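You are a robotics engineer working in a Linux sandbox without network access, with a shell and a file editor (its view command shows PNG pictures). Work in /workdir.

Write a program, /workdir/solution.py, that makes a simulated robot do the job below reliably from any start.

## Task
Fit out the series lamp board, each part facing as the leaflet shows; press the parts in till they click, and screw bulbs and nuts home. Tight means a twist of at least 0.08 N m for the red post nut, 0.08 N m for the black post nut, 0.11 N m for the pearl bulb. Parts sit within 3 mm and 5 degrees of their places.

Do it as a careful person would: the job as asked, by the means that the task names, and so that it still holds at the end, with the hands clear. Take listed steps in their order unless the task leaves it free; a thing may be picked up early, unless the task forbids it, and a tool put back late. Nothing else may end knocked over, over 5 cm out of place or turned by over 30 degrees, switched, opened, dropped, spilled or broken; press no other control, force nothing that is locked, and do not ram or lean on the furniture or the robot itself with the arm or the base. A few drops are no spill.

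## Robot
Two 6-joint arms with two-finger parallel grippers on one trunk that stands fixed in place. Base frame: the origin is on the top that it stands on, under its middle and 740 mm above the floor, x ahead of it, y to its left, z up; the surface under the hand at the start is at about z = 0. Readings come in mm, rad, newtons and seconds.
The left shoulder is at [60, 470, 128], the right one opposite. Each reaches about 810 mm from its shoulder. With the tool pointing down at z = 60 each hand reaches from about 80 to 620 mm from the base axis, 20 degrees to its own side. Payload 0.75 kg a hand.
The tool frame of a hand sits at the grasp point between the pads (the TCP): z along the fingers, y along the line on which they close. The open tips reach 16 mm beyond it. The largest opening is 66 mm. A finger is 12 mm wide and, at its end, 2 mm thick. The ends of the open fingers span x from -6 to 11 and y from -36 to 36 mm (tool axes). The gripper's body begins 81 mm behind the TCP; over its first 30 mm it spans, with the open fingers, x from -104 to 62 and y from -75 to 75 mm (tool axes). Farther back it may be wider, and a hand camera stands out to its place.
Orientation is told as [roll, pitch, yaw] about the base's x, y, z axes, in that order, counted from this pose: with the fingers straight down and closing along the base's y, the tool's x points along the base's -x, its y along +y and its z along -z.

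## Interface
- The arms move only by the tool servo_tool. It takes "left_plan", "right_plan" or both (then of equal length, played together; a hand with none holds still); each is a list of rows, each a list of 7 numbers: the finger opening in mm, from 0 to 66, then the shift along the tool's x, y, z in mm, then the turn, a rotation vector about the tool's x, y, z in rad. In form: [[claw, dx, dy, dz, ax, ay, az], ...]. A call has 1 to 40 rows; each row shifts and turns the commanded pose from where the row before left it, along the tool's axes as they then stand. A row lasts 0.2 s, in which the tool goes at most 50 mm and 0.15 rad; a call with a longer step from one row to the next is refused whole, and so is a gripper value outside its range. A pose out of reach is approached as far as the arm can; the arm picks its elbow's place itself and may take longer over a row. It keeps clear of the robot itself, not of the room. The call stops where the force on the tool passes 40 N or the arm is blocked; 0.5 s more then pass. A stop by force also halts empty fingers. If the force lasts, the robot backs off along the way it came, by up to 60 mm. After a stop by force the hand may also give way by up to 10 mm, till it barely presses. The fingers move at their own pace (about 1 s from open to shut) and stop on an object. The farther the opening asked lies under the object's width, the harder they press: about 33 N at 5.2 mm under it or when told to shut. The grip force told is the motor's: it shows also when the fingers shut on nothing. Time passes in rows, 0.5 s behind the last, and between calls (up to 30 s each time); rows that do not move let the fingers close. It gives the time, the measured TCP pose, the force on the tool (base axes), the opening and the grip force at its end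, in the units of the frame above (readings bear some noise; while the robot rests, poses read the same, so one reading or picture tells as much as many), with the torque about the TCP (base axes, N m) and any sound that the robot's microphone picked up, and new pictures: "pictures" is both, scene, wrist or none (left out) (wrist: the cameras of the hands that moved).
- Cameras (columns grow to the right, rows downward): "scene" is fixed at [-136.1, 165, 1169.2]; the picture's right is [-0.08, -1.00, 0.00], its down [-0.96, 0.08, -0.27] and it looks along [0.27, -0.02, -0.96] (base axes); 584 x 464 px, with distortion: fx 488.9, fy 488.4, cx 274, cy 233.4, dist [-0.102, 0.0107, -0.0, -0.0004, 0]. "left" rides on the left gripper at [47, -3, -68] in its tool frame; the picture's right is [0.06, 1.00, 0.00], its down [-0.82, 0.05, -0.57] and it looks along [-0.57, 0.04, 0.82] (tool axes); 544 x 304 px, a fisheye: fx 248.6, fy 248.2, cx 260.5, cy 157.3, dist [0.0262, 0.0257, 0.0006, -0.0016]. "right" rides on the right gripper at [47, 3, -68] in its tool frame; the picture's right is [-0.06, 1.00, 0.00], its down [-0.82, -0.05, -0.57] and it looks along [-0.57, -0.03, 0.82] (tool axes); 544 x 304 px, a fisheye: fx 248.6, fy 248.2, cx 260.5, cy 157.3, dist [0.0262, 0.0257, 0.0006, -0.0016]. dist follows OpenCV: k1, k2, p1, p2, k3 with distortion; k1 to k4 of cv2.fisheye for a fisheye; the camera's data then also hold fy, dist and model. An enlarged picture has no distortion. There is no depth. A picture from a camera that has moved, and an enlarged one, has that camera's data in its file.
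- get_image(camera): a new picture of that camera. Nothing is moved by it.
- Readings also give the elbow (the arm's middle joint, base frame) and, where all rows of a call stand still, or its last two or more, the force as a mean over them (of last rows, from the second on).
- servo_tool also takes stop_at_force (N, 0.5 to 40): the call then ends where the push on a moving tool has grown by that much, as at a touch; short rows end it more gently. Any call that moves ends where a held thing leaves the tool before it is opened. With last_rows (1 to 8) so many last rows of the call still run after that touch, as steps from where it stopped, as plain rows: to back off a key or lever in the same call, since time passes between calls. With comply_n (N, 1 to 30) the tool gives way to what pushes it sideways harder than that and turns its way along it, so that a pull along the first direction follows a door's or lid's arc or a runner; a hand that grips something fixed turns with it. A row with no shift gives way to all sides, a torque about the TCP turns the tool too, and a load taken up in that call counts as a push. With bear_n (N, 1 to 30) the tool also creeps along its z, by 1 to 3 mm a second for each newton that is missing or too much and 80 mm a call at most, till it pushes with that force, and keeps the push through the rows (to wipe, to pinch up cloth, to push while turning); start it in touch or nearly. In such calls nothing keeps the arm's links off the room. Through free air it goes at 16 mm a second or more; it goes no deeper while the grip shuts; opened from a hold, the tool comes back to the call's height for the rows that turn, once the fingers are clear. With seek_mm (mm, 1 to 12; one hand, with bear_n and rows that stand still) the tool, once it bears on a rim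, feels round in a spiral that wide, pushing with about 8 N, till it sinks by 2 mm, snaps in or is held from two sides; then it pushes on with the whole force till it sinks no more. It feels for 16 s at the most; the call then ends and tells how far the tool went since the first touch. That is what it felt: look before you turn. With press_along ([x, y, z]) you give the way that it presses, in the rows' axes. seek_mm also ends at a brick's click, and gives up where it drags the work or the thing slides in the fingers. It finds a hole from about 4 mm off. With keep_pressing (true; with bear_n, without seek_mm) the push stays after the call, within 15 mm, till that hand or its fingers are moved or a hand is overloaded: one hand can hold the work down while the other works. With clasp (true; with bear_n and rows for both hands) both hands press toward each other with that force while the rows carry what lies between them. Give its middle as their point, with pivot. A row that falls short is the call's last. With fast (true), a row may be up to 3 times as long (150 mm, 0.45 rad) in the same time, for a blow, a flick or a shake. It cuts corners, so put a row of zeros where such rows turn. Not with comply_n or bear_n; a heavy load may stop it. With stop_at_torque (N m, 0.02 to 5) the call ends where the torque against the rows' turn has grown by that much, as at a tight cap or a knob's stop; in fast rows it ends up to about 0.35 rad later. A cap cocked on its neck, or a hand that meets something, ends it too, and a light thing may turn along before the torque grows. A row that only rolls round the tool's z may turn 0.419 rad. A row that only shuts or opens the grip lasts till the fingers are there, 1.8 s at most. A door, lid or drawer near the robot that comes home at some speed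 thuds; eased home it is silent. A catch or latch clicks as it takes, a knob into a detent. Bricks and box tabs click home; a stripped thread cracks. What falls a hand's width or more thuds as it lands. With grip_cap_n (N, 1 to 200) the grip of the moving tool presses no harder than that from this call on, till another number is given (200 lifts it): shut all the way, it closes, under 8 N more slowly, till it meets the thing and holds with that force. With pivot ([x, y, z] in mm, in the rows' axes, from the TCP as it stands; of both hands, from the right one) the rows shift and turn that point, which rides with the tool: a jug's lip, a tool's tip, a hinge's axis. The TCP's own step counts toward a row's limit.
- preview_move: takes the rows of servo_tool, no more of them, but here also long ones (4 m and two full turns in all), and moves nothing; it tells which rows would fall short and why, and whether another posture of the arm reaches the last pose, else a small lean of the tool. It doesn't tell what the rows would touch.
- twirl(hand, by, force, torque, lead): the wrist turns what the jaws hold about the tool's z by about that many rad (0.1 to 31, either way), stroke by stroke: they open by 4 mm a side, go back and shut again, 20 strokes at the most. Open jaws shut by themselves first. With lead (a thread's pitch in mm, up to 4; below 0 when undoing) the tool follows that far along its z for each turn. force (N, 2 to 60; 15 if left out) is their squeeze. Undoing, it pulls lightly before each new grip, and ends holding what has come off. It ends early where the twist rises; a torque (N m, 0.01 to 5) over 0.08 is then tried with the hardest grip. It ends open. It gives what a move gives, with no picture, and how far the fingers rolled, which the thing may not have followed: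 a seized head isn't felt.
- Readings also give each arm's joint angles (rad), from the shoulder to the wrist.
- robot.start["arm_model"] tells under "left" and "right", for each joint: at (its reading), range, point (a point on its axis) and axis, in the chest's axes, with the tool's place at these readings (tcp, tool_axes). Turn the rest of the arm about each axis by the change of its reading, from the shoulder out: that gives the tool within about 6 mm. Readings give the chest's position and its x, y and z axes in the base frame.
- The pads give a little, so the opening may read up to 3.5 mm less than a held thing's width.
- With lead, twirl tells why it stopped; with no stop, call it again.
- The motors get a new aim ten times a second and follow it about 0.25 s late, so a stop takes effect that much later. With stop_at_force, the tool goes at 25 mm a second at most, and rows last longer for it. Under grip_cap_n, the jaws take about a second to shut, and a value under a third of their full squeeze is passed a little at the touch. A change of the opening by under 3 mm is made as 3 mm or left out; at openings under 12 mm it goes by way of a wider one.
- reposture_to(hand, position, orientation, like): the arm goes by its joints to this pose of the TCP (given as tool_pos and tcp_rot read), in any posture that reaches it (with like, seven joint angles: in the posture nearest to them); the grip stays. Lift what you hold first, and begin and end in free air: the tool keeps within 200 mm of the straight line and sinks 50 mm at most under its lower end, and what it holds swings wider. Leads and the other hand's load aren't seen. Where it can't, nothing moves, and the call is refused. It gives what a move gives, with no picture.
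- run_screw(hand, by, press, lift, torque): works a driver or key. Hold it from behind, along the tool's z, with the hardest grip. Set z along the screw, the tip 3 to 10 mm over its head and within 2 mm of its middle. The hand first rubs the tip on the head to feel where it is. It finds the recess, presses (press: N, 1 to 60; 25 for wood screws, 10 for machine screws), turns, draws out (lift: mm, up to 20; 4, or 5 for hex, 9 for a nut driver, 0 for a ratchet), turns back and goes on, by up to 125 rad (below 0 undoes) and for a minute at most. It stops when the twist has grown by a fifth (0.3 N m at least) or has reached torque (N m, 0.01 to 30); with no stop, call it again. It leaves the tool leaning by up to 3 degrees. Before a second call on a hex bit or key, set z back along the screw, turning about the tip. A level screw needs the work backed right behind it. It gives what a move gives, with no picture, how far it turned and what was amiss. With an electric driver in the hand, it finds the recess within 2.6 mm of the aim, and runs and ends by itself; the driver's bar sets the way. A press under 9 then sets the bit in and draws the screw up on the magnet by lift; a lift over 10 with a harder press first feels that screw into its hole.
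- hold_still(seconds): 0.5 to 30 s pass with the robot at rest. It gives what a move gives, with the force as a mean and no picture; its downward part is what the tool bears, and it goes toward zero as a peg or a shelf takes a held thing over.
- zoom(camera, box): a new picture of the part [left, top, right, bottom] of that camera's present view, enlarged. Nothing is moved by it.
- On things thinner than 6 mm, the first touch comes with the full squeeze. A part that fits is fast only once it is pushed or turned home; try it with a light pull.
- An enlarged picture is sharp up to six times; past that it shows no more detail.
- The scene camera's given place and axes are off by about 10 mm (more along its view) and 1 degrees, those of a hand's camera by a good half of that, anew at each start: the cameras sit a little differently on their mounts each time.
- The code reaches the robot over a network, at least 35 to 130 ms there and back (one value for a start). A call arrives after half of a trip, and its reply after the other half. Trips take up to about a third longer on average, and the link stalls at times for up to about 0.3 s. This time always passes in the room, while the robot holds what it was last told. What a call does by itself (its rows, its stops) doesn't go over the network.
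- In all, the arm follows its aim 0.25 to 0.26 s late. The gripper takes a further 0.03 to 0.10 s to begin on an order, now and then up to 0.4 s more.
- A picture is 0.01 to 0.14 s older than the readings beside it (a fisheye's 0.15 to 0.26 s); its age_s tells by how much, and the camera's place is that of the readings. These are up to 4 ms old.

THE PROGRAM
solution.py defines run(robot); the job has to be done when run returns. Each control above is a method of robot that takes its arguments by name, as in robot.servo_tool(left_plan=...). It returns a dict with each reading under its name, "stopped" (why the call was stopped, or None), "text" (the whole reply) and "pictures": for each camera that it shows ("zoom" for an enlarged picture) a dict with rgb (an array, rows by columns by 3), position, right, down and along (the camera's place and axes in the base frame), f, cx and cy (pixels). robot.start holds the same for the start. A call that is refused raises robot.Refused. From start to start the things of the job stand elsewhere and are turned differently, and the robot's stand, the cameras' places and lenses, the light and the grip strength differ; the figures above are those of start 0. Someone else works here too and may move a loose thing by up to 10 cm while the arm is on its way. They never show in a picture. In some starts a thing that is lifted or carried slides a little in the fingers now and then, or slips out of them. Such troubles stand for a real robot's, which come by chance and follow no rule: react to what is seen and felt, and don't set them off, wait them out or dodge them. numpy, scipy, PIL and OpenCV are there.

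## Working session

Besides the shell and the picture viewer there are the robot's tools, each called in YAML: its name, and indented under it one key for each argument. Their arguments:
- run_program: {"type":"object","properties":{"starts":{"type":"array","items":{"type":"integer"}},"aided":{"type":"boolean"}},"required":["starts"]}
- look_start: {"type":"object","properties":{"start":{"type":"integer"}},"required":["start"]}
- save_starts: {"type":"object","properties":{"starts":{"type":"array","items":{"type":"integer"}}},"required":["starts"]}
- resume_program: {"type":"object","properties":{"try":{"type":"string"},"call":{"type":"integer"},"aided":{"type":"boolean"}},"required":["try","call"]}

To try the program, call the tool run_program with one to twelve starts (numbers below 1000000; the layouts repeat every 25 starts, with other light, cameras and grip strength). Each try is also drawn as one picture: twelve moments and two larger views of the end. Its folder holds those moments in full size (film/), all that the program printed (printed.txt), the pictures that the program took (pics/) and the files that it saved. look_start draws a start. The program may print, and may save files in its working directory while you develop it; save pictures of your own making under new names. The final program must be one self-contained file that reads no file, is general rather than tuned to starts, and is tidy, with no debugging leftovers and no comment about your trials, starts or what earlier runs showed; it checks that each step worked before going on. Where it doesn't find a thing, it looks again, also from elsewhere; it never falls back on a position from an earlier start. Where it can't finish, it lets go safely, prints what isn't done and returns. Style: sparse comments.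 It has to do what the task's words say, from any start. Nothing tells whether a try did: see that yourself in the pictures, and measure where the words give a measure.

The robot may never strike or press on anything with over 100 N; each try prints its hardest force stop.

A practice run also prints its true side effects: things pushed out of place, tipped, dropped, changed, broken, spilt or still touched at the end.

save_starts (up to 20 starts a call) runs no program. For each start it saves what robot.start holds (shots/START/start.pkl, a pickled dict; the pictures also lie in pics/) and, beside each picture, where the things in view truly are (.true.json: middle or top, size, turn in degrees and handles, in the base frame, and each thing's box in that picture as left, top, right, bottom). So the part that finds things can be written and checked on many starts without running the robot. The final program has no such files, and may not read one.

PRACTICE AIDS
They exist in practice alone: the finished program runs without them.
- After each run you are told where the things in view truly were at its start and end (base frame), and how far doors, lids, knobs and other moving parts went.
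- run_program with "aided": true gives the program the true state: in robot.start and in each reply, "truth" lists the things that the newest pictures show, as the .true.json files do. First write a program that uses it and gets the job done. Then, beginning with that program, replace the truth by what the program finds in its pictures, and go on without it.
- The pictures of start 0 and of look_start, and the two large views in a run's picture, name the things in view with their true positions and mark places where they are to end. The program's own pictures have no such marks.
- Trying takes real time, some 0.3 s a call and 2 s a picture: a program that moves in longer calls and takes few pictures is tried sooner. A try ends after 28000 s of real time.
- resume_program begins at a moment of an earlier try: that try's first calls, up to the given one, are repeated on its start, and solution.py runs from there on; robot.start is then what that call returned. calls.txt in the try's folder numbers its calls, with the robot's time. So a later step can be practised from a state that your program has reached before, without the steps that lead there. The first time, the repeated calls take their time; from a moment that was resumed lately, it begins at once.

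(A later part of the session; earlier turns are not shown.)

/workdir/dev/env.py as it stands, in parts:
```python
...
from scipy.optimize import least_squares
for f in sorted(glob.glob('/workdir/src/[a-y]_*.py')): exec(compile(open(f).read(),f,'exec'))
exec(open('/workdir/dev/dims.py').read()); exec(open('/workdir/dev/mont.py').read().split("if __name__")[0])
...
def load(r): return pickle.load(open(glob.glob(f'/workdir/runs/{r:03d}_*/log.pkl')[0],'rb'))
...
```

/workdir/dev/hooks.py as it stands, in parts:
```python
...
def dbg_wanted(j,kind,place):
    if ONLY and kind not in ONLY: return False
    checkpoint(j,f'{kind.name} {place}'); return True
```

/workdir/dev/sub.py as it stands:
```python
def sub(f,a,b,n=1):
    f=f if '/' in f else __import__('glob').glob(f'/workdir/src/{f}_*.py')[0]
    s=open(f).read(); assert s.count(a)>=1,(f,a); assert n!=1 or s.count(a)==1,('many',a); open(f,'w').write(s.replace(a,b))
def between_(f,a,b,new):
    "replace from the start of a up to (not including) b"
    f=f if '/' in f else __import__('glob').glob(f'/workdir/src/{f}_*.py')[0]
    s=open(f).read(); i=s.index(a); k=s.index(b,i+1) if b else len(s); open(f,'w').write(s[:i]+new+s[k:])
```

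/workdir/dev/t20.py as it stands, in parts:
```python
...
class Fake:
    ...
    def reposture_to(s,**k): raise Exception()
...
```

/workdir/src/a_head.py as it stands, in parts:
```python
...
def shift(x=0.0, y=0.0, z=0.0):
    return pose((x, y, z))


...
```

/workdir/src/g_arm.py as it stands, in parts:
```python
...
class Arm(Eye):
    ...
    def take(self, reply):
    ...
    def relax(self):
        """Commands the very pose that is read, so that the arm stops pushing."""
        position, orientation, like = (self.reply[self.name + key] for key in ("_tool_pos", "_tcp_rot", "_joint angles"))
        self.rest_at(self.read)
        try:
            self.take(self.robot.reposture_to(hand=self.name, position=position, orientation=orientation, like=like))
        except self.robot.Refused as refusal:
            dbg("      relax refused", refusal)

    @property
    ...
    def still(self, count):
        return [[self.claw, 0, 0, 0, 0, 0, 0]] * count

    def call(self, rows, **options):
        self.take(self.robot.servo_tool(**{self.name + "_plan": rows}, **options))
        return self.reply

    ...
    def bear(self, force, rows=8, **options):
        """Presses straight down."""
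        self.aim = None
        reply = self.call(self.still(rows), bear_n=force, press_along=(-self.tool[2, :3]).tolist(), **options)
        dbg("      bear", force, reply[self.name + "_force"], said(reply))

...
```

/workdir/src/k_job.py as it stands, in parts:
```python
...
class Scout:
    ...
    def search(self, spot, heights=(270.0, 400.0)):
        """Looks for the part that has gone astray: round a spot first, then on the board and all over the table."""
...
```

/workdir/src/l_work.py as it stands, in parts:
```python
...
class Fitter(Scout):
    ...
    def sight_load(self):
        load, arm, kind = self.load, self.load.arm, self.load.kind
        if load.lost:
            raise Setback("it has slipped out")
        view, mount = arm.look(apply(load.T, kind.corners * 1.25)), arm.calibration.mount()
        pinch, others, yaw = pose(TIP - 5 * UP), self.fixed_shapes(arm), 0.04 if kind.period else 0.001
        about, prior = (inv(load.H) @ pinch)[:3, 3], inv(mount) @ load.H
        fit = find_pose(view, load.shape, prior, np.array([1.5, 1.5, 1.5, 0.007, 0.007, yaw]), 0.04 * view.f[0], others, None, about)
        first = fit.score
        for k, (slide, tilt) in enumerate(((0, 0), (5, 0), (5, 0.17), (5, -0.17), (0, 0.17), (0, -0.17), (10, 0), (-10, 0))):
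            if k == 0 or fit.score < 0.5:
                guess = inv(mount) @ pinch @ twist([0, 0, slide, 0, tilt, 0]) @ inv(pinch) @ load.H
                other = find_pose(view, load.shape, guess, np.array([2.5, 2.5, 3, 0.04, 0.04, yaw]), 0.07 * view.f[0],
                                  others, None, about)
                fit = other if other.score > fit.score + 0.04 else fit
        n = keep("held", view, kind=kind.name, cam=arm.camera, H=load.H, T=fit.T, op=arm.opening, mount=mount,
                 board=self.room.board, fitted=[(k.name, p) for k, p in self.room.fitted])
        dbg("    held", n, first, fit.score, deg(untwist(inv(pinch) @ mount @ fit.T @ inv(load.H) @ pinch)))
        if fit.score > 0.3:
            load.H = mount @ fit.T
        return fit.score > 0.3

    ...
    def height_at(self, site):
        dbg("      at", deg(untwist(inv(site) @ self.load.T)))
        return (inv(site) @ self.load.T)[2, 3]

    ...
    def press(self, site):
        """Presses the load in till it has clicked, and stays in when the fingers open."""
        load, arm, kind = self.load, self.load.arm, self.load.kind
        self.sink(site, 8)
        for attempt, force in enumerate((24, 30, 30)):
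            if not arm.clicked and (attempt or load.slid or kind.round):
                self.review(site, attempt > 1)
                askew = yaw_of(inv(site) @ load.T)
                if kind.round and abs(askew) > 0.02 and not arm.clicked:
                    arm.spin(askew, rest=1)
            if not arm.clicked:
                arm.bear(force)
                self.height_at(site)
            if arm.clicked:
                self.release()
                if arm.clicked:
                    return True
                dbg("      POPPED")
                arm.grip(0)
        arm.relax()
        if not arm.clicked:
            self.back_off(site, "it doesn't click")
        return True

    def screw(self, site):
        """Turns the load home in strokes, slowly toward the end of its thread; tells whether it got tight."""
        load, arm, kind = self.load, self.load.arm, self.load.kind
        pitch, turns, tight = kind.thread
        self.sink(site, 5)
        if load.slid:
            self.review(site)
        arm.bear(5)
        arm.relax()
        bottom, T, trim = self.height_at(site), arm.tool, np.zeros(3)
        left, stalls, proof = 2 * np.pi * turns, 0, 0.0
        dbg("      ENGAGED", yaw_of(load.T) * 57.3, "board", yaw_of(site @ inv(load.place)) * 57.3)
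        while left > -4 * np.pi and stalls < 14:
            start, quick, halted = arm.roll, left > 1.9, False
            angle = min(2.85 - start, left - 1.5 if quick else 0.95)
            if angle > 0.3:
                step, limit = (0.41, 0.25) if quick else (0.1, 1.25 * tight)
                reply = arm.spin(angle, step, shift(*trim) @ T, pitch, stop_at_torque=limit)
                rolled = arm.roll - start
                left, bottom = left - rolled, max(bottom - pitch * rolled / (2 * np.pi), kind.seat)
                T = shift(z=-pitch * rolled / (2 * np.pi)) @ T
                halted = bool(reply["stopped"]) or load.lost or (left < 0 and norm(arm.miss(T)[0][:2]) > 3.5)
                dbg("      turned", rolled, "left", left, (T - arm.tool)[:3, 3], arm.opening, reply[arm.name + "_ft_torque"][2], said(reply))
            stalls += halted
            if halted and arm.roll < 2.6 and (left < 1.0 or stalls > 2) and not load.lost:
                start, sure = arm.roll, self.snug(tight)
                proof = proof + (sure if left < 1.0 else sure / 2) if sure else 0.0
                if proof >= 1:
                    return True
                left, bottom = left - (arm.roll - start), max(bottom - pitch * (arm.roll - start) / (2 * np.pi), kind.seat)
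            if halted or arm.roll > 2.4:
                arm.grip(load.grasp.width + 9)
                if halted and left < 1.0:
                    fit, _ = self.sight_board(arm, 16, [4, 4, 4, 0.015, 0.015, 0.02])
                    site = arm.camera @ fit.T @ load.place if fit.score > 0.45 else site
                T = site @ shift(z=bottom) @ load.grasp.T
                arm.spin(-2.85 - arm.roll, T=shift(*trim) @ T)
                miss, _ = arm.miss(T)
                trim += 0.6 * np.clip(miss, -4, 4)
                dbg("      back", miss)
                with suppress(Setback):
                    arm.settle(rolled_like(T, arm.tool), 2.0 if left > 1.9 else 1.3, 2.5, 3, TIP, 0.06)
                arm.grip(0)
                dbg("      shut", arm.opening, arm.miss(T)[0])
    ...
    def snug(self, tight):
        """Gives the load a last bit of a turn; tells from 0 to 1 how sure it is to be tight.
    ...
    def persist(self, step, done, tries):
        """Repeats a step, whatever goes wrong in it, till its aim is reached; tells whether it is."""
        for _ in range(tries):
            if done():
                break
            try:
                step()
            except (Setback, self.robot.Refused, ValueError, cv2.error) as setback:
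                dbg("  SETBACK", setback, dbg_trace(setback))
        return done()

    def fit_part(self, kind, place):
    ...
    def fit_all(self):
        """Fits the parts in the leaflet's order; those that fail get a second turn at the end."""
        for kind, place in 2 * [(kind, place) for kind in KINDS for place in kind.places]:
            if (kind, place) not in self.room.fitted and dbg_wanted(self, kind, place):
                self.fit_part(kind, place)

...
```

```bash
cd /workdir; cat src/k_job.py
```

```text
# ---------------------------------------------------------------- looking round

CELLS = np.stack(np.meshgrid(np.arange(-20, 601, 20.0), np.arange(-580, 581, 20.0), [0.0], indexing="ij"), -1)[:, :, 0]


def gaze(eye, target, yaw, mount):
    """The tool, turned by about `yaw`, with its camera at `eye` and the target in view beyond the fingertips."""
    R = upright(eye, yaw)[:3, :3]
    sight, wanted = R @ (-np.sin(0.3), 0, np.cos(0.3)), unit(np.asarray(target, float) - eye)
    axis = np.cross(sight, wanted)
    R = turn(unit(axis) * min(np.arctan2(norm(axis), sight @ wanted), 0.55)) @ R
    return pose(eye - R @ mount[:3, 3], R)


def bearing(v):
    return float(np.arctan2(v[1], v[0]))


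def around(p, radius):
    return ring(2 * radius, p[2], p[0], p[1], 8)


class Scout:
    """Moves the arms about and keeps track of what stands where."""

    def __init__(self, robot):
        self.robot = robot
        self.scene = Eye(robot, "scene")
        self.scene.camera = self.scene.lens.told
        self.arms = [Arm(robot, "left"), Arm(robot, "right")]
        self.room = Room(self.arms)
        self.working = self.load = self.sought = None
        self.hints, self.mistaken, self.has_bearings = [], [], False

    # ---- getting about

    def cross(self, arm, goal, rest):
        carried = self.load.points if self.load and self.load.arm is arm else None
        arm.follow(self.room.crossing(arm, goal, carried), rest)

    def park(self, arm):
        self.cross(arm, upright(arm.shoulder + (250, -30 * arm.chain.sign, 130), 0), 1)

    def make_way(self, arm):
        if self.working not in (None, arm):
            self.park(self.working)
        self.working = arm

    def travel(self, arm, goal):
        self.make_way(arm)
        self.cross(arm, goal, 2)

    # ---- the board

    def fixed_shapes(self, eye):
        """The board, the leaflet, the robot's feet and the fingers in a camera's axes."""
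        shapes = [(self.room.shape, self.room.board), (LEAFLET, self.room.leaflet), (MAST, shift(*self.room.mast[:2]))]
        shapes += [(FOOT, shift(*arm.shoulder[:2])) for arm in self.arms]
        return [(shape, inv(eye.camera) @ T) for shape, T in shapes if T is not None] + eye.in_the_way()

    def locate_board(self):
        """Finds the board and the leaflet; the room's axes are laid so that the board stands flat where it is seen."""
        view = self.scene.look()
        fit = find_board(view, self.scene.camera, self.room.shape)
        dbg("board by scene", fit.score)
        keep("scene", view)
        if fit.score > 0.35:
            seen = self.scene.camera @ fit.T
            close = self.scene.look(apply(seen, rect(390, 230, TOP)))
            finer = fit_pose(close, self.room.shape, fit.T, np.array([30, 30, 20, 0.02, 0.02, 0.08]), 6,
                             inv(self.scene.camera) @ flat(*seen[:2, 3], yaw_of(seen)), about=(0, 0, TOP))
            dbg("finer", finer.score, deg(untwist(inv(fit.T) @ finer.T)))
            self.room.board = flat(*seen[:2, 3], yaw_of(seen))
            self.scene.camera = self.room.board @ inv(finer.T)
        plain, leaflet = find_leaflet(view, self.scene.camera)
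        dbg("leaflet", plain, leaflet[:3, 3])
        self.room.leaflet = leaflet if plain > 0.45 else None

    def follow_board(self):
        """Looks from afar where the board has got to."""
        self.make_way(None)
        room, camera = self.room, self.scene.camera
        view = self.scene.look(around(room.board[:3, 3], 330))
        fit = find_board(view, camera, room.shape)
        seen = camera @ fit.T
        fit = fit_pose(view, room.shape, fit.T, np.array([30, 30, 0.5, 0.002, 0.002, 0.08]), 6,
                       inv(camera) @ levelled(seen, 0.0), about=(0, 0, TOP))
        dbg("    board anew", fit.score, deg(untwist(inv(room.board) @ camera @ fit.T)))
        if fit.score > 0.35:
            room.board = levelled(camera @ fit.T, 0.0)

    def sight_board(self, arm, reach, spread):
        """The board's fit in a hand's picture, and the point of the board under the hand."""
        view, load = arm.look(), self.load
        if not (arm.knows_fingers or load):
            arm.sight_fingers(view)
        about = np.r_[np.clip(apply(inv(self.room.board), arm.tool[:3, 3])[:2], (-170, -90), (170, 90)), TOP]
        others = arm.in_the_way() + ([(load.kind.shape, inv(arm.camera) @ load.T)] if load else [])
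        T = inv(arm.camera) @ self.room.board
        fit = find_pose(view, self.room.shape, T, np.array(spread), reach, others, about=about)
        n = keep("board", view, T=fit.T, cam=arm.camera, q=arm.q, side=arm.name, op=arm.opening, mount=arm.calibration.mount())
        dbg("    board", n, fit.score, fit.count, deg(untwist(inv(pose(about)) @ inv(T) @ fit.T @ pose(about))))
        return fit, about

    def note_board(self, arm, fit, about):
        arm.calibration.add(arm.q, self.room.board, fit, about, [0.25] * 3 + [0.0015] * 3)

    def calibrate(self, arm):
        """Learns the arm's errors from its fingers and from the board, seen in several postures."""
        room, mount = self.room, arm.calibration.mount()
        centre = np.array([280.0, 0.0, TOP]) if room.board is None else apply(room.board, UP * TOP)
        way = unit((centre - arm.shoulder) * (1, 1, 0))
        self.travel(arm, gaze(arm.shoulder + 330 * way + 250 * UP, centre, bearing(way), mount))
        view = arm.look()
        if not arm.knows_fingers:
            arm.sight_fingers(view)
        fit = find_board(view, arm.camera, room.shape, arm.in_the_way())
        keep("first", view, T=fit.T, cam=arm.camera, q=arm.q, side=arm.name, op=arm.opening, mount=arm.calibration.mount())
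        dbg("    first", fit.score, room.board is not None and deg(untwist(inv(room.board) @ arm.camera @ fit.T)))
        if fit.score > 0.35:
            if room.board is None:
                seen = arm.camera @ fit.T
                room.board = flat(*seen[:2, 3], yaw_of(seen))
            self.note_board(arm, fit, UP * TOP)
        if room.board is None:
            return
        if room.leaflet is None:
            plain, leaflet = find_leaflet(view, arm.camera)
            room.leaflet = leaflet if plain > 0.35 else None
        centre = apply(room.board, UP * TOP)
        near = apply(room.board, np.r_[np.clip(apply(inv(room.board), arm.shoulder)[:2], (-130, -50), (130, 50)), TOP])
        way, inward, side = unit((near - arm.shoulder) * (1, 1, 0)), bearing(centre - near), arm.chain.sign
        out = min(norm((near - arm.shoulder)[:2]), 480)
        far = unit((centre - arm.shoulder) * (1, 1, 0)) * min(norm((centre - arm.shoulder)[:2]), 540)
        for T in (upright(arm.shoulder + out * way + 15 * UP, inward - 1.2 * side),
                  upright(arm.shoulder + far + 15 * UP, bearing(far) - 1.9 * side),
                  upright(arm.shoulder + out * way + 35 * UP, inward + 1.0 * side),
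                  gaze(arm.shoulder + 190 * way + 95 * UP, near, bearing(way), mount)):
            self.travel(arm, T)
            fit, about = self.sight_board(arm, 36, [10, 10, 10, 0.04, 0.04, 0.04])
            if fit.score > 0.42 and fit.count > 150:
                self.note_board(arm, fit, about)

    def get_bearings(self):
        for arm in self.arms:
            self.park(arm)
        self.locate_board()
        for arm in self.arms:
            self.calibrate(arm)
        self.has_bearings = self.room.board is not None

    # ---- the loose things

    def surplus(self, kind):
        """How many more of a kind are known than there have to be."""
        known = [thing.kind for thing in self.room.things] + [kind for kind, _ in self.room.fitted]
        return known.count(kind) - max(len(kind.places), 1)

    def lacking(self, kinds):
        return [kind for kind in kinds if self.surplus(kind) < 0]

    @property
    def missing(self):
        return self.sought is not None and self.surplus(self.sought) < 0

    def trusted(self, least):
        """The things seen plainly; while a part is missing, it may pass for one of a kind that is too numerous."""
        return [thing for thing in self.room.things
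                if thing.quality > least and not (self.missing and self.surplus(thing.kind) > 0)]

    def note(self, thing):
        """Of two sightings at one spot the better is kept."""
        room = self.room
        dbg("    seen", thing.kind.name, thing.quality, thing.T[:3, 3], yaw_of(thing.T) * 57.3, "tilt", np.degrees(np.arccos(min(thing.T[2, 2], 1))))
        rivals = [other for other in room.things if norm((other.middle - thing.middle)[:2]) < 22]
        better = self.trusted(thing.quality) if thing.kind is self.sought else room.things
        if not any(other.quality >= thing.quality and other in better for other in rivals):
            room.things = [other for other in room.things if other not in rivals] + [thing]

    def note_things(self, eye, view):
        """Notes the new things in a picture, and hints of where the part sought may lie."""
        room, camera, others = self.room, eye.camera, self.fixed_shapes(eye)
        keep("scan", view, cam=eye.camera, eye=eye.name, board=room.board, leaflet=room.leaflet,
             op=getattr(eye, "opening", 0), mount=eye.calibration.mount() if eye is not self.scene else None,
             things=[(t.kind.name, t.T, t.quality) for t in room.things], fitted=[(k.name, p) for k, p in room.fitted])
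        level = levels(view, camera)
        for thing in find_things(view, camera, level, others, self.trusted(0.68)):
            if thing.quality > 0.52 and room.is_table(thing.middle):
                self.note(thing)
        if self.missing:
            hints = find_fallen(view, camera, level, others, self.trusted(0.6), self.sought, room.board)
            dbg("    hints", eye.name, [(round(t.quality, 2), t.middle.round().tolist()) for t in hints])
            self.hints += [hint for hint in hints if room.is_table(hint.middle)]

    def scan(self, eye, spot, radius):
        """Looks round a spot of the table; gives the cells of the table that need no further look."""
        view = eye.look(around(spot, radius))
        self.note_things(eye, view)
        pixels = view.project(apply(inv(eye.camera), CELLS))
        clear = ~covered(view, self.fixed_shapes(eye))
        if eye is self.scene:
            level = levels(view, eye.camera)
            clear &= (np.abs(level - 0.98) < 0.2).all(2)
        clear = cv2.erode(clear.astype(np.uint8), np.ones((9, 9) if eye is self.scene else (41, 41)))
        u, v = np.moveaxis(np.clip(pixels, 0, view.size - 1).astype(int), -1, 0)
        return view.inside(pixels, 30) & (clear[v, u] > 0)

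    def scan_by_hand(self, spot, turned=0.0, height=370.0):
        """Looks at a spot from high up and aslant, since dark things glare when seen from straight above."""
        arm = min(self.arms, key=lambda arm: norm(arm.shoulder[:2] - spot[:2]) - 40 * (arm is self.working))
        foot, over = arm.shoulder * (1, 1, 0), height - spot[2]
        for swing in turned + np.array([0, 0.7, -0.7, 1.4, -1.4, 2.0, -2.0]) if abs(turned) < 1 else (turned, -turned):
            yaw = bearing(spot - foot) + np.clip(swing, -2.2, 2.2)
            eye = apply(flat(*spot[:2], yaw), (-0.32 * over, 0, 0))
            if norm(eye - foot) > 190 and norm(eye) > 210 and eye[0] > 0:
                break
        eye = foot + unit(eye - foot) * np.clip(norm(eye - foot), 190, 560 - 0.43 * height)
        eye[0] = max(eye[0], np.sqrt(max(210 ** 2 - eye[1] ** 2, 0)))
        for z in height + np.arange(0, 200, 25):
            T = gaze(eye + z * UP, spot, yaw, arm.calibration.mount())
            if gap(apply(arm.within_reach(T), hand_points(66.0)), self.room.blocks() + self.room.own_blocks()) > 20:
                break
        arm.claw = 66.0
        self.travel(arm, T)
        return self.scan(arm, spot, 0.5 * over - 15 * (over < 220))

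    def examine(self, hint):
        """Looks closely where the part sought seems to lie; it is believed if it's plain, or the same from two sides."""
        seen = []
        for k, turned in enumerate((0.0, 1.3, -1.3)):
            earlier = list(self.hints)
            self.scan_by_hand(hint.middle, turned, hint.floor + 190 + 0.4 * hint.kind.size[0])
            near = [new for new in self.hints[len(earlier):] if norm(new.middle - hint.middle) < 40]
            self.hints = earlier + [new for new in self.hints[len(earlier):] if new.quality > 0.55 and new not in near]
            if not self.missing or (k and not seen and not near):
                break
            if near:
                hint = max(near, key=lambda new: new.quality)
                same = [old for old in seen if norm(old.middle - hint.middle) < 8 and abs(old.T[:3, 2] @ hint.T[:3, 2]) > 0.9]
                if hint.quality > 0.68 or same:
                    best = max(same + [hint], key=lambda thing: thing.quality)
                    return self.note(Thing(best.kind, levelled(best.T, 0.0) if best.standing else best.T))
                seen.append(hint)
        self.mistaken.append(hint.middle)

    def follow_hints(self, least, count):
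        for _ in range(count):
            self.hints = [hint for hint in self.hints if all(norm(hint.middle - spot) > 18 for spot in self.mistaken)]
            self.hints.sort(key=lambda hint: hint.quality)
            if self.missing and self.hints and self.hints[-1].quality > least:
                self.examine(self.hints.pop())
        if not self.missing:
            self.hints = []

    def search(self, spot, heights=(270.0, 400.0)):
        """Looks for the part that has gone astray: round a spot first, then on the board and all over the table."""
        for middle, height in [(spot, height) for height in heights] + [(self.room.board[:3, 3], 400.0)]:
            self.follow_hints(0.5, 2)
            if self.missing:
                self.scan_by_hand(middle * (1, 1, 0), height=height)
        self.follow_hints(0.3, 3)
        if self.missing:
            self.survey([self.sought])

    def survey(self, kinds, turned=0.0):
        """Searches the table for these kinds: from afar, then with a hand wherever the view was blocked.

        With the hands `turned`, it's a second search: by hand alone, and trusting no kind of which too many are known.
        """
        self.make_way(None)
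        if turned:
            self.mistaken = []
            self.room.things = [thing for thing in self.room.things if self.surplus(thing.kind) <= 0]
        cells = CELLS.reshape(-1, 3)
        unseen = np.min([block.distance(cells) for block in self.room.blocks() + self.room.own_blocks()], 0) > 12
        unseen &= np.min([np.linalg.norm(cells - arm.shoulder, axis=1) for arm in self.arms], 0) < 660
        unseen = unseen.reshape(CELLS.shape[:2])
        for x in (120, 460):
            for y in (-470, -160, 160, 470):
                if self.lacking(kinds) and not turned:
                    unseen &= ~self.scan(self.scene, (x, y, 0), 200)
        for thing in self.room.things:
            unseen &= thing.block().distance(cells).reshape(unseen.shape) > 20
        for _ in range(20):
            self.follow_hints(0.5, 2)
            dbg("  lacking", [k.name for k in self.lacking(kinds)], unseen.sum())
            if not (self.lacking(kinds) and unseen.any()):
                break
            crowd = ndimage.gaussian_filter(unseen.astype(float), 3.0, mode="constant") * unseen
            spot = cells[crowd.argmax()]
            unseen &= ~self.scan_by_hand(spot, turned) & (np.linalg.norm(CELLS - spot, axis=2) > 45)
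        self.follow_hints(0.3, 6)
```

```bash
cd /workdir; cat src/a_head.py src/b_shapes.py src/h_room.py; grep -n "dbg\|keep(\|track(\|said(\|deg(" src/[a-f]_*.py src/h_*.py src/i_*.py
```

```text
"""Fits out the series lamp board, guided by edge models of its parts in the camera pictures."""
import re
from contextlib import suppress
from functools import lru_cache
from itertools import product

import cv2
import numpy as np
from scipy import ndimage
from scipy.spatial import ConvexHull
from scipy.spatial.transform import Rotation

# Lengths are in mm, angles in rad, poses are 4 x 4 matrices.

UP = np.array([0.0, 0.0, 1.0])
DOWN_AXES = np.diag([-1.0, 1.0, -1.0])


def pose(p=(0, 0, 0), rot=None):
    T = np.eye(4)
    T[:3, 3] = p
    if rot is not None:
        T[:3, :3] = rot
    return T


def turn(w):
    return cv2.Rodrigues(np.asarray(w, float))[0]


def rotvec(rot):
    return Rotation.from_matrix(rot[:3, :3]).as_rotvec()


def flat(x, y, yaw=0.0, z=0.0):
    return pose((x, y, z), turn((0, 0, yaw)))


def shift(x=0.0, y=0.0, z=0.0):
    return pose((x, y, z))


def twist(v):
    return pose(v[:3], turn(v[3:6]))


def untwist(T):
    return np.r_[T[:3, 3], rotvec(T)]


def inv(T):
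    return pose(-T[:3, :3].T @ T[:3, 3], T[:3, :3].T)


def apply(T, points):
    return np.asarray(points, float) @ T[:3, :3].T + T[:3, 3]


def unit(v):
    return v / np.maximum(np.linalg.norm(v, axis=-1, keepdims=True), 1e-12)


def norm(v):
    return float(np.linalg.norm(v))


def wrap(a, period=2 * np.pi):
    return (a + period / 2) % period - period / 2


def yaw_of(T):
    return float(np.arctan2(T[1, 0], T[0, 0]))


def levelled(T, z=None):
    return flat(*T[:2, 3], yaw_of(T), T[2, 3] if z is None else z)


def tilt_of(T):
    return float(np.arccos(np.clip(abs(T[2, 2]), 0, 1)))


# ---------------------------------------------------------------- shapes

COLOURS = {
    "table": (118, 118, 110), "wood": (128, 84, 56), "pit": (75, 48, 32), "white": (222, 218, 210),
    "cream": (225, 215, 180), "red": (205, 50, 35), "black": (42, 42, 42), "teal": (68, 136, 142),
    "brass": (170, 130, 35), "steel": (150, 150, 150), "bore": (15, 15, 15), "well": (130, 112, 70),
    "beech": (165, 130, 70), "finger": (35, 34, 33), "shade": (45, 70, 72), "slate": (95, 98, 108),
}
MATERIAL = {name: i for i, name in enumerate(COLOURS)}
PALETTE = np.array(list(COLOURS.values()), float)


def rect(w, l, z, x=0.0, y=0.0):
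    return np.array([[x + a * w / 2, y + b * l / 2, z] for a, b in ((1, 1), (-1, 1), (-1, -1), (1, -1))], float)


def ring(d, z, x=0.0, y=0.0, n=28):
    a = np.arange(n) * 2 * np.pi / n
    r = d / 2 * (1 + np.pi ** 2 / (3 * n * n))
    return np.c_[x + r * np.cos(a), y + r * np.sin(a), np.full(n, float(z))]


class Solid:
    """A convex body lofted through rings of corners, lowest first; `lines` names the rings that show as edges."""

    def __init__(self, rings, material, lines=None, uprights=True, walls=None):
        V = self.rings = np.array(rings, float)
        self.material, self.uprights, self.walls = material, uprights, walls
        self.lines = range(len(V)) if lines is None else lines
        nxt = np.roll(V, -1, 1)
        sides = unit(np.cross(nxt[1:] - V[:-1], V[1:] - nxt[:-1]))
        caps = unit(np.cross(V[[0, -1]], nxt[[0, -1]]).sum(1)) * [[-1], [1]]
        self.normals = np.r_[sides.reshape(-1, 3), caps]
        self.offsets = (self.normals * np.r_[V[:-1].reshape(-1, 3), V[[0, -1], 0]]).sum(1)
        self.materials = np.array([MATERIAL[walls or material]] * (len(self.normals) - 1) + [MATERIAL[material]])
        self.centre = V.reshape(-1, 3).mean(0)
        self.radius = np.linalg.norm(V - self.centre, axis=2).max() + 0.01
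        n = V.shape[1]
        faces = np.r_[np.tile(caps[0], (1, n, 1)), sides, np.tile(caps[1], (1, n, 1))]
        edges = [np.c_[V[k], nxt[k], faces[k], faces[k + 1]] for k in self.lines]
        if uprights:
            edges += [np.c_[V[k], V[k + 1], np.roll(sides[k], 1, 0), sides[k]] for k in range(len(V) - 1)]
        self.edges = np.concatenate(edges) if edges else np.zeros((0, 12))

    def edged(self):
        return self if self.lines else Solid(self.rings, self.material)

    def moved(self, T):
        return Solid(apply(T, self.rings), self.material, self.lines, self.uprights, self.walls)


def box(w, l, z0, z1, material, x=0.0, y=0.0, **kw):
    return Solid([rect(w, l, z0, x, y), rect(w, l, z1, x, y)], material, **kw)


def cushion(w, l, z0, z1, radius, material):
    """A box with rounded edges."""
    arc = np.linspace(0, np.pi / 2, 6)
    a = (np.arange(4)[:, None] * np.pi / 2 + arc).ravel()
    core, out = np.repeat(rect(w - 2 * radius, l - 2 * radius, 0), len(arc), 0), np.c_[np.cos(a), np.sin(a), 0 * a]
    lower = [(radius * np.cos(t), z0 + radius * (1 - np.sin(t))) for t in arc[-2::-1]]
    upper = [(radius * np.cos(t), z1 - radius * (1 - np.sin(t))) for t in arc[:-1]]
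    return Solid([core + r * out + z * UP for r, z in lower + upper], material)


def drum(d, z0, z1, material, x=0.0, y=0.0, n=28, **kw):
    return Solid([ring(d, z0, x, y, n), ring(d, z1, x, y, n)], material, **kw)


def decal(corners, material, weight=1):
    return Solid([corners - 0.05 * UP, corners + 0.03 * UP], material, lines=[1] * weight, uprights=False)


class Shape:
    """Convex solids with points strung along their edges.

    `dimming` darkens the faces that don't look up; on a shape that `bears`, things may lie.
    """

    def __init__(self, solids, spacing=1.0, dimming=0.0, bears=False):
        self.solids, self.dimming, self.bears = solids, dimming, bears
        self.edges = np.concatenate([s.edges for s in solids])
        length = np.linalg.norm(self.edges[:, 3:6] - self.edges[:, :3], axis=1)
        count = np.where(length > 0.3, np.maximum(np.round(length / spacing), 1), 0).astype(int)
        self.edge = np.repeat(np.arange(len(count)), count)
        self.part = np.concatenate([(np.arange(c) + 0.5) / c for c in count if c])[:, None]
        e = self.edges[self.edge]
        self.points = e[:, :3] + self.part * (e[:, 3:6] - e[:, :3])
        self.tangents = unit(e[:, 3:6] - e[:, :3])
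        self.faces = e[:, 6:9], e[:, 9:12]
        self.smooth = (e[:, 6:9] * e[:, 9:12]).sum(1) > 0.93

    def cast(self, origin, rays):
        """Depth, material and normal where each ray first meets the shape."""
        depth = np.full(len(rays), np.inf)
        material = np.full(len(rays), -1)
        normal = np.zeros((len(rays), 3))
        for s in self.solids:
            c = s.centre - origin
            near = np.flatnonzero(c @ c - np.maximum(rays @ c, 0) ** 2 < s.radius ** 2)
            if not len(near):
                continue
            slope = rays[near] @ s.normals.T
            t = (s.offsets - s.normals @ origin) / np.where(np.abs(slope) < 1e-9, 1e-9, slope)
            enter = np.where(slope <= -1e-9, t, -np.inf)
            face = enter.argmax(1)
            t0 = enter[np.arange(len(near)), face]
            hit = (t0 < np.where(slope > -1e-9, t, np.inf).min(1)) & (t0 > 0) & (t0 < depth[near])
            k = near[hit]
            depth[k], material[k], normal[k] = t0[hit], s.materials[face[hit]], s.normals[face[hit]]
        return depth, material, normal


# ---------------------------------------------------------------- keeping clear

class Block:
    """An obstacle: a box of half sizes `half`, grown sideways by `radius`."""

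    def __init__(self, T, half, radius=0.0):
        self.T, self.half, self.radius = T, np.array(half, float), radius
        self.extent = np.abs(T[:3, :3]) @ (self.half + [radius, radius, 0])

    def distance(self, points):
        d = np.abs((points - self.T[:3, 3]) @ self.T[:3, :3]) - self.half
        side = np.hypot(*np.maximum(d[:, :2], 0).T) + np.minimum(d[:, :2].max(1), 0) - self.radius
        return np.hypot(np.maximum(side, 0), np.maximum(d[:, 2], 0)) + np.minimum(np.maximum(side, d[:, 2]), 0)


def block_round(corners, T, round_):
    lo, hi = corners.min(0), corners.max(0)
    half = (hi - lo) / 2
    return Block(T @ pose(lo + half), half * UP, half[0]) if round_ else Block(T @ pose(lo + half), half)


def blocks_of(solids, T):
    return [block_round(s.rings.reshape(-1, 3), T, len(s.rings[0]) > 4) for s in solids if np.ptp(s.rings[..., 2]) > 1]


def post(p, radius, height):
    return Block(shift(p[0], p[1], height / 2), UP * height / 2, radius)


def gap(points, blocks, enough=30.0):
    """The least distance between the points and the blocks, as far as it matters."""
    lo, hi = points.min(0), points.max(0)
    for block in blocks:
        centre = block.T[:3, 3]
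        if (np.maximum(lo - centre, centre - hi) - block.extent).max() < enough:
            enough = min(enough, float(block.distance(points).min()))
    return enough


@lru_cache
def hand_points(opening):
    """Points on the hand's surface, in the tool's axes."""
    points = []
    for back in (0, 5, 10, 16, 23, 31, 40, 50, 62, 78, 97):
        for x in np.linspace(-1, 1, 3 + back // 30) * (6 + 0.28 * back) + 2.5:
            for y in (0.1 * back, 2 + 0.445 * back):
                points += [(x, s * (opening / 2 + y), 16 - back) for s in (1, -1)]
    rim = [(62, 0), (62, 25), (30, 45), (25, 75), (0, 75), (-25, 75), (-35, 35), (-70, 25), (-104, 20), (-104, 0)]
    points += [(x, s * y, z) for x, y in rim for s in (1, -1) for z in (-81, -111, -150)]
    points += [(47, 0, -55), (65, 0, -62), (0, 0, -81), (-50, 0, -81)]
    return np.r_[np.array(points, float), ring(100, -190, n=8), ring(100, -240, n=8)]


def stoop(T):
    """The cost of the hand's body coming near the table."""
    points = hand_points(66.0)
    height = apply(T, points[points[:, 2] < -50])[:, 2].min()
    return 3 * max(12 - height, 0) if height > 4 else np.inf


def foot_gap(arm, T):
    """How far the robot reckons the hand to be from the arm's foot: by its readings, and with the fingers wide open."""
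    points = apply(arm.chain.forward(arm.joints(T)), hand_points(66.0))
    return gap(points, [Block(shift(*arm.chain.shoulder[:2], 49), UP * 27, 103)], 40.0)


class Thing:
    """A loose thing as it was last seen."""

    def __init__(self, kind, T, quality=1.0, fit=None):
        self.kind, self.T, self.quality, self.fit = kind, T, quality, fit

    @property
    def floor(self):
        """The level on which it rests."""
        return TOP if self.kind.lowest(self.T) > TOP / 2 else 0.0

    @property
    def middle(self):
        return apply(self.T, self.kind.middle)

    @property
    def standing(self):
        """Whether it stands upright on the table."""
        return self.T[2, 2] > 0.99 and not self.floor

    def block(self):
        return block_round(self.kind.corners, self.T, self.kind.round)
```

```bash
cd /workdir; cat > /tmp/ed2.py <<'E'
import sys; sys.path.insert(0,'dev')
from sub import *
sub('l','''                start, sure = arm.roll, self.snug(tight)
                proof = proof + (sure if left < 1.0 else sure / 2) if sure else 0.0
                if proof >= 1:
                    return True
                left, bottom = left - (arm.roll - start), max(bottom - pitch * (arm.roll - start) / (2 * np.pi), kind.seat)
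''','''                start = arm.roll
                sure = self.snug(tight) * (1.0 if left < 1.0 else 0.5)
                proof = proof + sure if sure else 0.0
                if proof >= 1:
                    return True
                left -= arm.roll - start
''')
sub('l','''                rolled = arm.roll - start
                left, bottom = left - rolled, max(bottom - pitch * rolled / (2 * np.pi), kind.seat)
''','''                rolled = arm.roll - start
                left -= rolled
''')
sub('l','''        bottom, T, trim = self.height_at(site), arm.tool, np.zeros(3)
''','''        end, T, trim = self.height_at(site) - pitch * turns, arm.tool, np.zeros(3)
''')
sub('l','''T = site @ shift(z=bottom) @ load.grasp.T''','''T = site @ shift(z=max(end + pitch * left / (2 * np.pi), kind.seat)) @ load.grasp.T''')
E
python3 /tmp/ed2.py
cat > dev/strip.py <<'E'
"""src/*.py -> final.py without the development calls"""
import ast,glob,re,sys
s=''.join(open(f).read() for f in sorted(glob.glob('/workdir/src/[a-y]_*.py')))
def devcall(v): return isinstance(v,ast.Call) and isinstance(v.func,ast.Name) and (v.func.id.startswith('dbg') or v.func.id in('keep','track'))
drop=set()
for node in ast.walk(ast.parse(s)):
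    if isinstance(node,(ast.Expr,ast.Assign)) and devcall(node.value): drop|=set(range(node.lineno,node.end_lineno+1))
s=''.join(l for i,l in enumerate(s.splitlines(True),1) if i not in drop)
def sub(a,b):
    global s
    assert s.count(a)==1,(s.count(a),a); s=s.replace(a,b)
sub('''        try:
            self.take(self.robot.reposture_to(hand=self.name, position=position, orientation=orientation, like=like))
        except self.robot.Refused as refusal:
''','''        with suppress(self.robot.Refused):
            self.take(self.robot.reposture_to(hand=self.name, position=position, orientation=orientation, like=like))
''')
sub('''            try:
                step()
            except (Setback, self.robot.Refused, ValueError, cv2.error) as setback:
''','''            with suppress(Setback, self.robot.Refused, ValueError, cv2.error):
                step()
''')
sub(' and dbg_wanted(self, kind, place)','')
sub('        first = fit.score\n','')
sub('''                arm.bear(force)
                self.height_at(site)
''','''                arm.bear(force)
''')
sub('        reply = self.call(self.still(rows), bear_n','        self.call(self.still(rows), bear_n')
s=s.rstrip('\n')+'\n'
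ast.parse(s)
assert not re.search(r'dbg|\bkeep\(|\btrack\(|\bsaid\(|\bdeg\(',s)
open('/workdir/final.py','w').write(s)
print(len(s.splitlines()),'lines; long:',[(i,len(l)) for i,l in enumerate(s.splitlines(),1) if len(l)>120])
E
python3 dev/strip.py; python3 -m pyflakes final.py 2>&1 | head; cat dev/lint.py
```

```text
2342 lines; long: [(222, 124), (483, 127), (616, 121), (631, 125), (811, 121), (1259, 125), (1321, 132), (1329, 121), (1366, 128), (1393, 121), (1396, 124), (1574, 121), (1575, 124), (1602, 126), (1834, 121), (1845, 126), (2008, 124), (2076, 133), (2077, 125), (2120, 126), (2122, 121)]
python3.13: No module named pyflakes
import ast,builtins,sys
src=open(sys.argv[1] if len(sys.argv)>1 else '/workdir/solution.py').read(); t=ast.parse(src)
defined=set(dir(builtins)); attrs=set(); used=set(); usedattr=set()
for n in ast.walk(t):
    if isinstance(n,(ast.FunctionDef,ast.ClassDef)): defined.add(n.name); attrs.add(n.name)
    elif isinstance(n,ast.arg): defined.add(n.arg)
    elif isinstance(n,ast.alias): defined.add((n.asname or n.name).split('.')[0])
    elif isinstance(n,ast.ExceptHandler) and n.name: defined.add(n.name)
    elif isinstance(n,ast.Name): (defined if isinstance(n.ctx,ast.Store) else used).add(n.id)
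    elif isinstance(n,ast.Attribute):
        if isinstance(n.ctx,ast.Store): attrs.add(n.attr)
        else: usedattr.add((n.attr,ast.unparse(n.value)))
print('undefined',used-defined)
print('unknown attrs',{f'{v}.{a}' for a,v in usedattr if a not in attrs and v.split('.')[-1] in ('self','arm','room','load','kind','grasp','thing','route','view','fit','eye')})
print('unused',{n.name for n in ast.walk(t) if isinstance(n,ast.FunctionDef) and not n.name.startswith('__')}-used-{a for a,_ in usedattr})
```

```bash
cd /workdir; awk 'length>120{print NR": "$0}' final.py
```

```text
222:             return P[..., :2] * (a * (1 + b * (k[0] + b * (k[1] + b * (k[2] + b * k[3])))) / r)[..., None] * self.f + self.c
483:     bars = [(184, 8.7, 0, s * 24.65) for s in (1, -1)] + [(b - a, 40.6, (a + b) / 2, 0) for a, b in zip(ends[::2], ends[1::2])]
616:                            (1.0, 6, 0.08), upset=1.7) for colour, hue, x in (("red", "red", 85), ("black", "dark", 140)))
631: JOINT_RANGE = np.array([[-3.054, 3.054], [-1.815, 1.221], [0.035, 3.106], [-3.054, 3.054], [-1.832, 2.199], [-3.054, 3.054]])
811:         position, orientation, like = (self.reply[self.name + key] for key in ("_tool_pos", "_tcp_rot", "_joint angles"))
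1259:             shifts, grain = likely_shifts(view, line, T, max(reach * view.f[0] / norm(T[:3, 3]), 4), 1 if guesses[1:] else 3)
1321:         if explained(view, camera, found, pixel) or not 0.15 < area / area_seen(view, kind, inv(camera) @ flat(x, y, 0, floor)) < 6:
1329:                 P, quality = camera @ fit.T, fit.score * (0.2 + 0.8 * likeness(view, level, kind, fit.T, others + taken))
1366:             T = flat(0, 0, turned, height + rise) @ pose(rot=leaning(lean)) @ shift(0 if kind.thread else -2, 0, depth - TIP[2])
1393:             T = pose(point + slide * x, np.c_[x, line, np.cross(x, line)] @ leaning(lean)) @ shift(-2, 0, depth - TIP[2])
1396:                 G, cost = inv(thing.T) @ shift(z=rise) @ T, 30 * lean ** 2 + 4 * rise + 60 * abs(line[2]) + 25 * bool(slide)
1574:         for cost, arm, grasp, rot in sorted((plan for plan in plans if plan[0] < np.inf), key=lambda plan: plan[0])[:40]:
1575:             goals = (kind.lying(turn(UP * yaw) @ rot, *spot, 0) for spot in spots[arm] for yaw in np.arange(12) * np.pi / 6)
1602:         for floor, draw in ((100, 0), (100, 70), (125, 0), (150, 0), (150, 70), (150, 150), (200, 0), (200, 150), (270, 150)):
1834:         """Looks closely where the part sought seems to lie; it is believed if it's plain, or the same from two sides."""
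1845:                 same = [old for old in seen if norm(old.middle - hint.middle) < 8 and abs(old.T[:3, 2] @ hint.T[:3, 2]) > 0.9]
2008:             if room.rate(arm, thing.T @ grasp.T, grasp.opening, room.blocks(thing), room.own_blocks(), least=1.0) == np.inf:
2076:         fit = find_pose(view, load.shape, prior, np.array([1.5, 1.5, 1.5, 0.007, 0.007, yaw]), 0.04 * view.f[0], others, None, about)
2077:         for k, (slide, tilt) in enumerate(((0, 0), (5, 0), (5, 0.17), (5, -0.17), (0, 0.17), (0, -0.17), (10, 0), (-10, 0))):
2120:             goals = [load.kind.lying(turn(UP * yaw) @ load.route.goal[:3, :3], *spot, 0) for yaw in np.arange(12) * np.pi / 6]
2122:             costs = [room.rate(arm, Q @ inv(load.H), min(66, round(load.width) + 10), blocks, own, -9, 8) for Q in goals]
```

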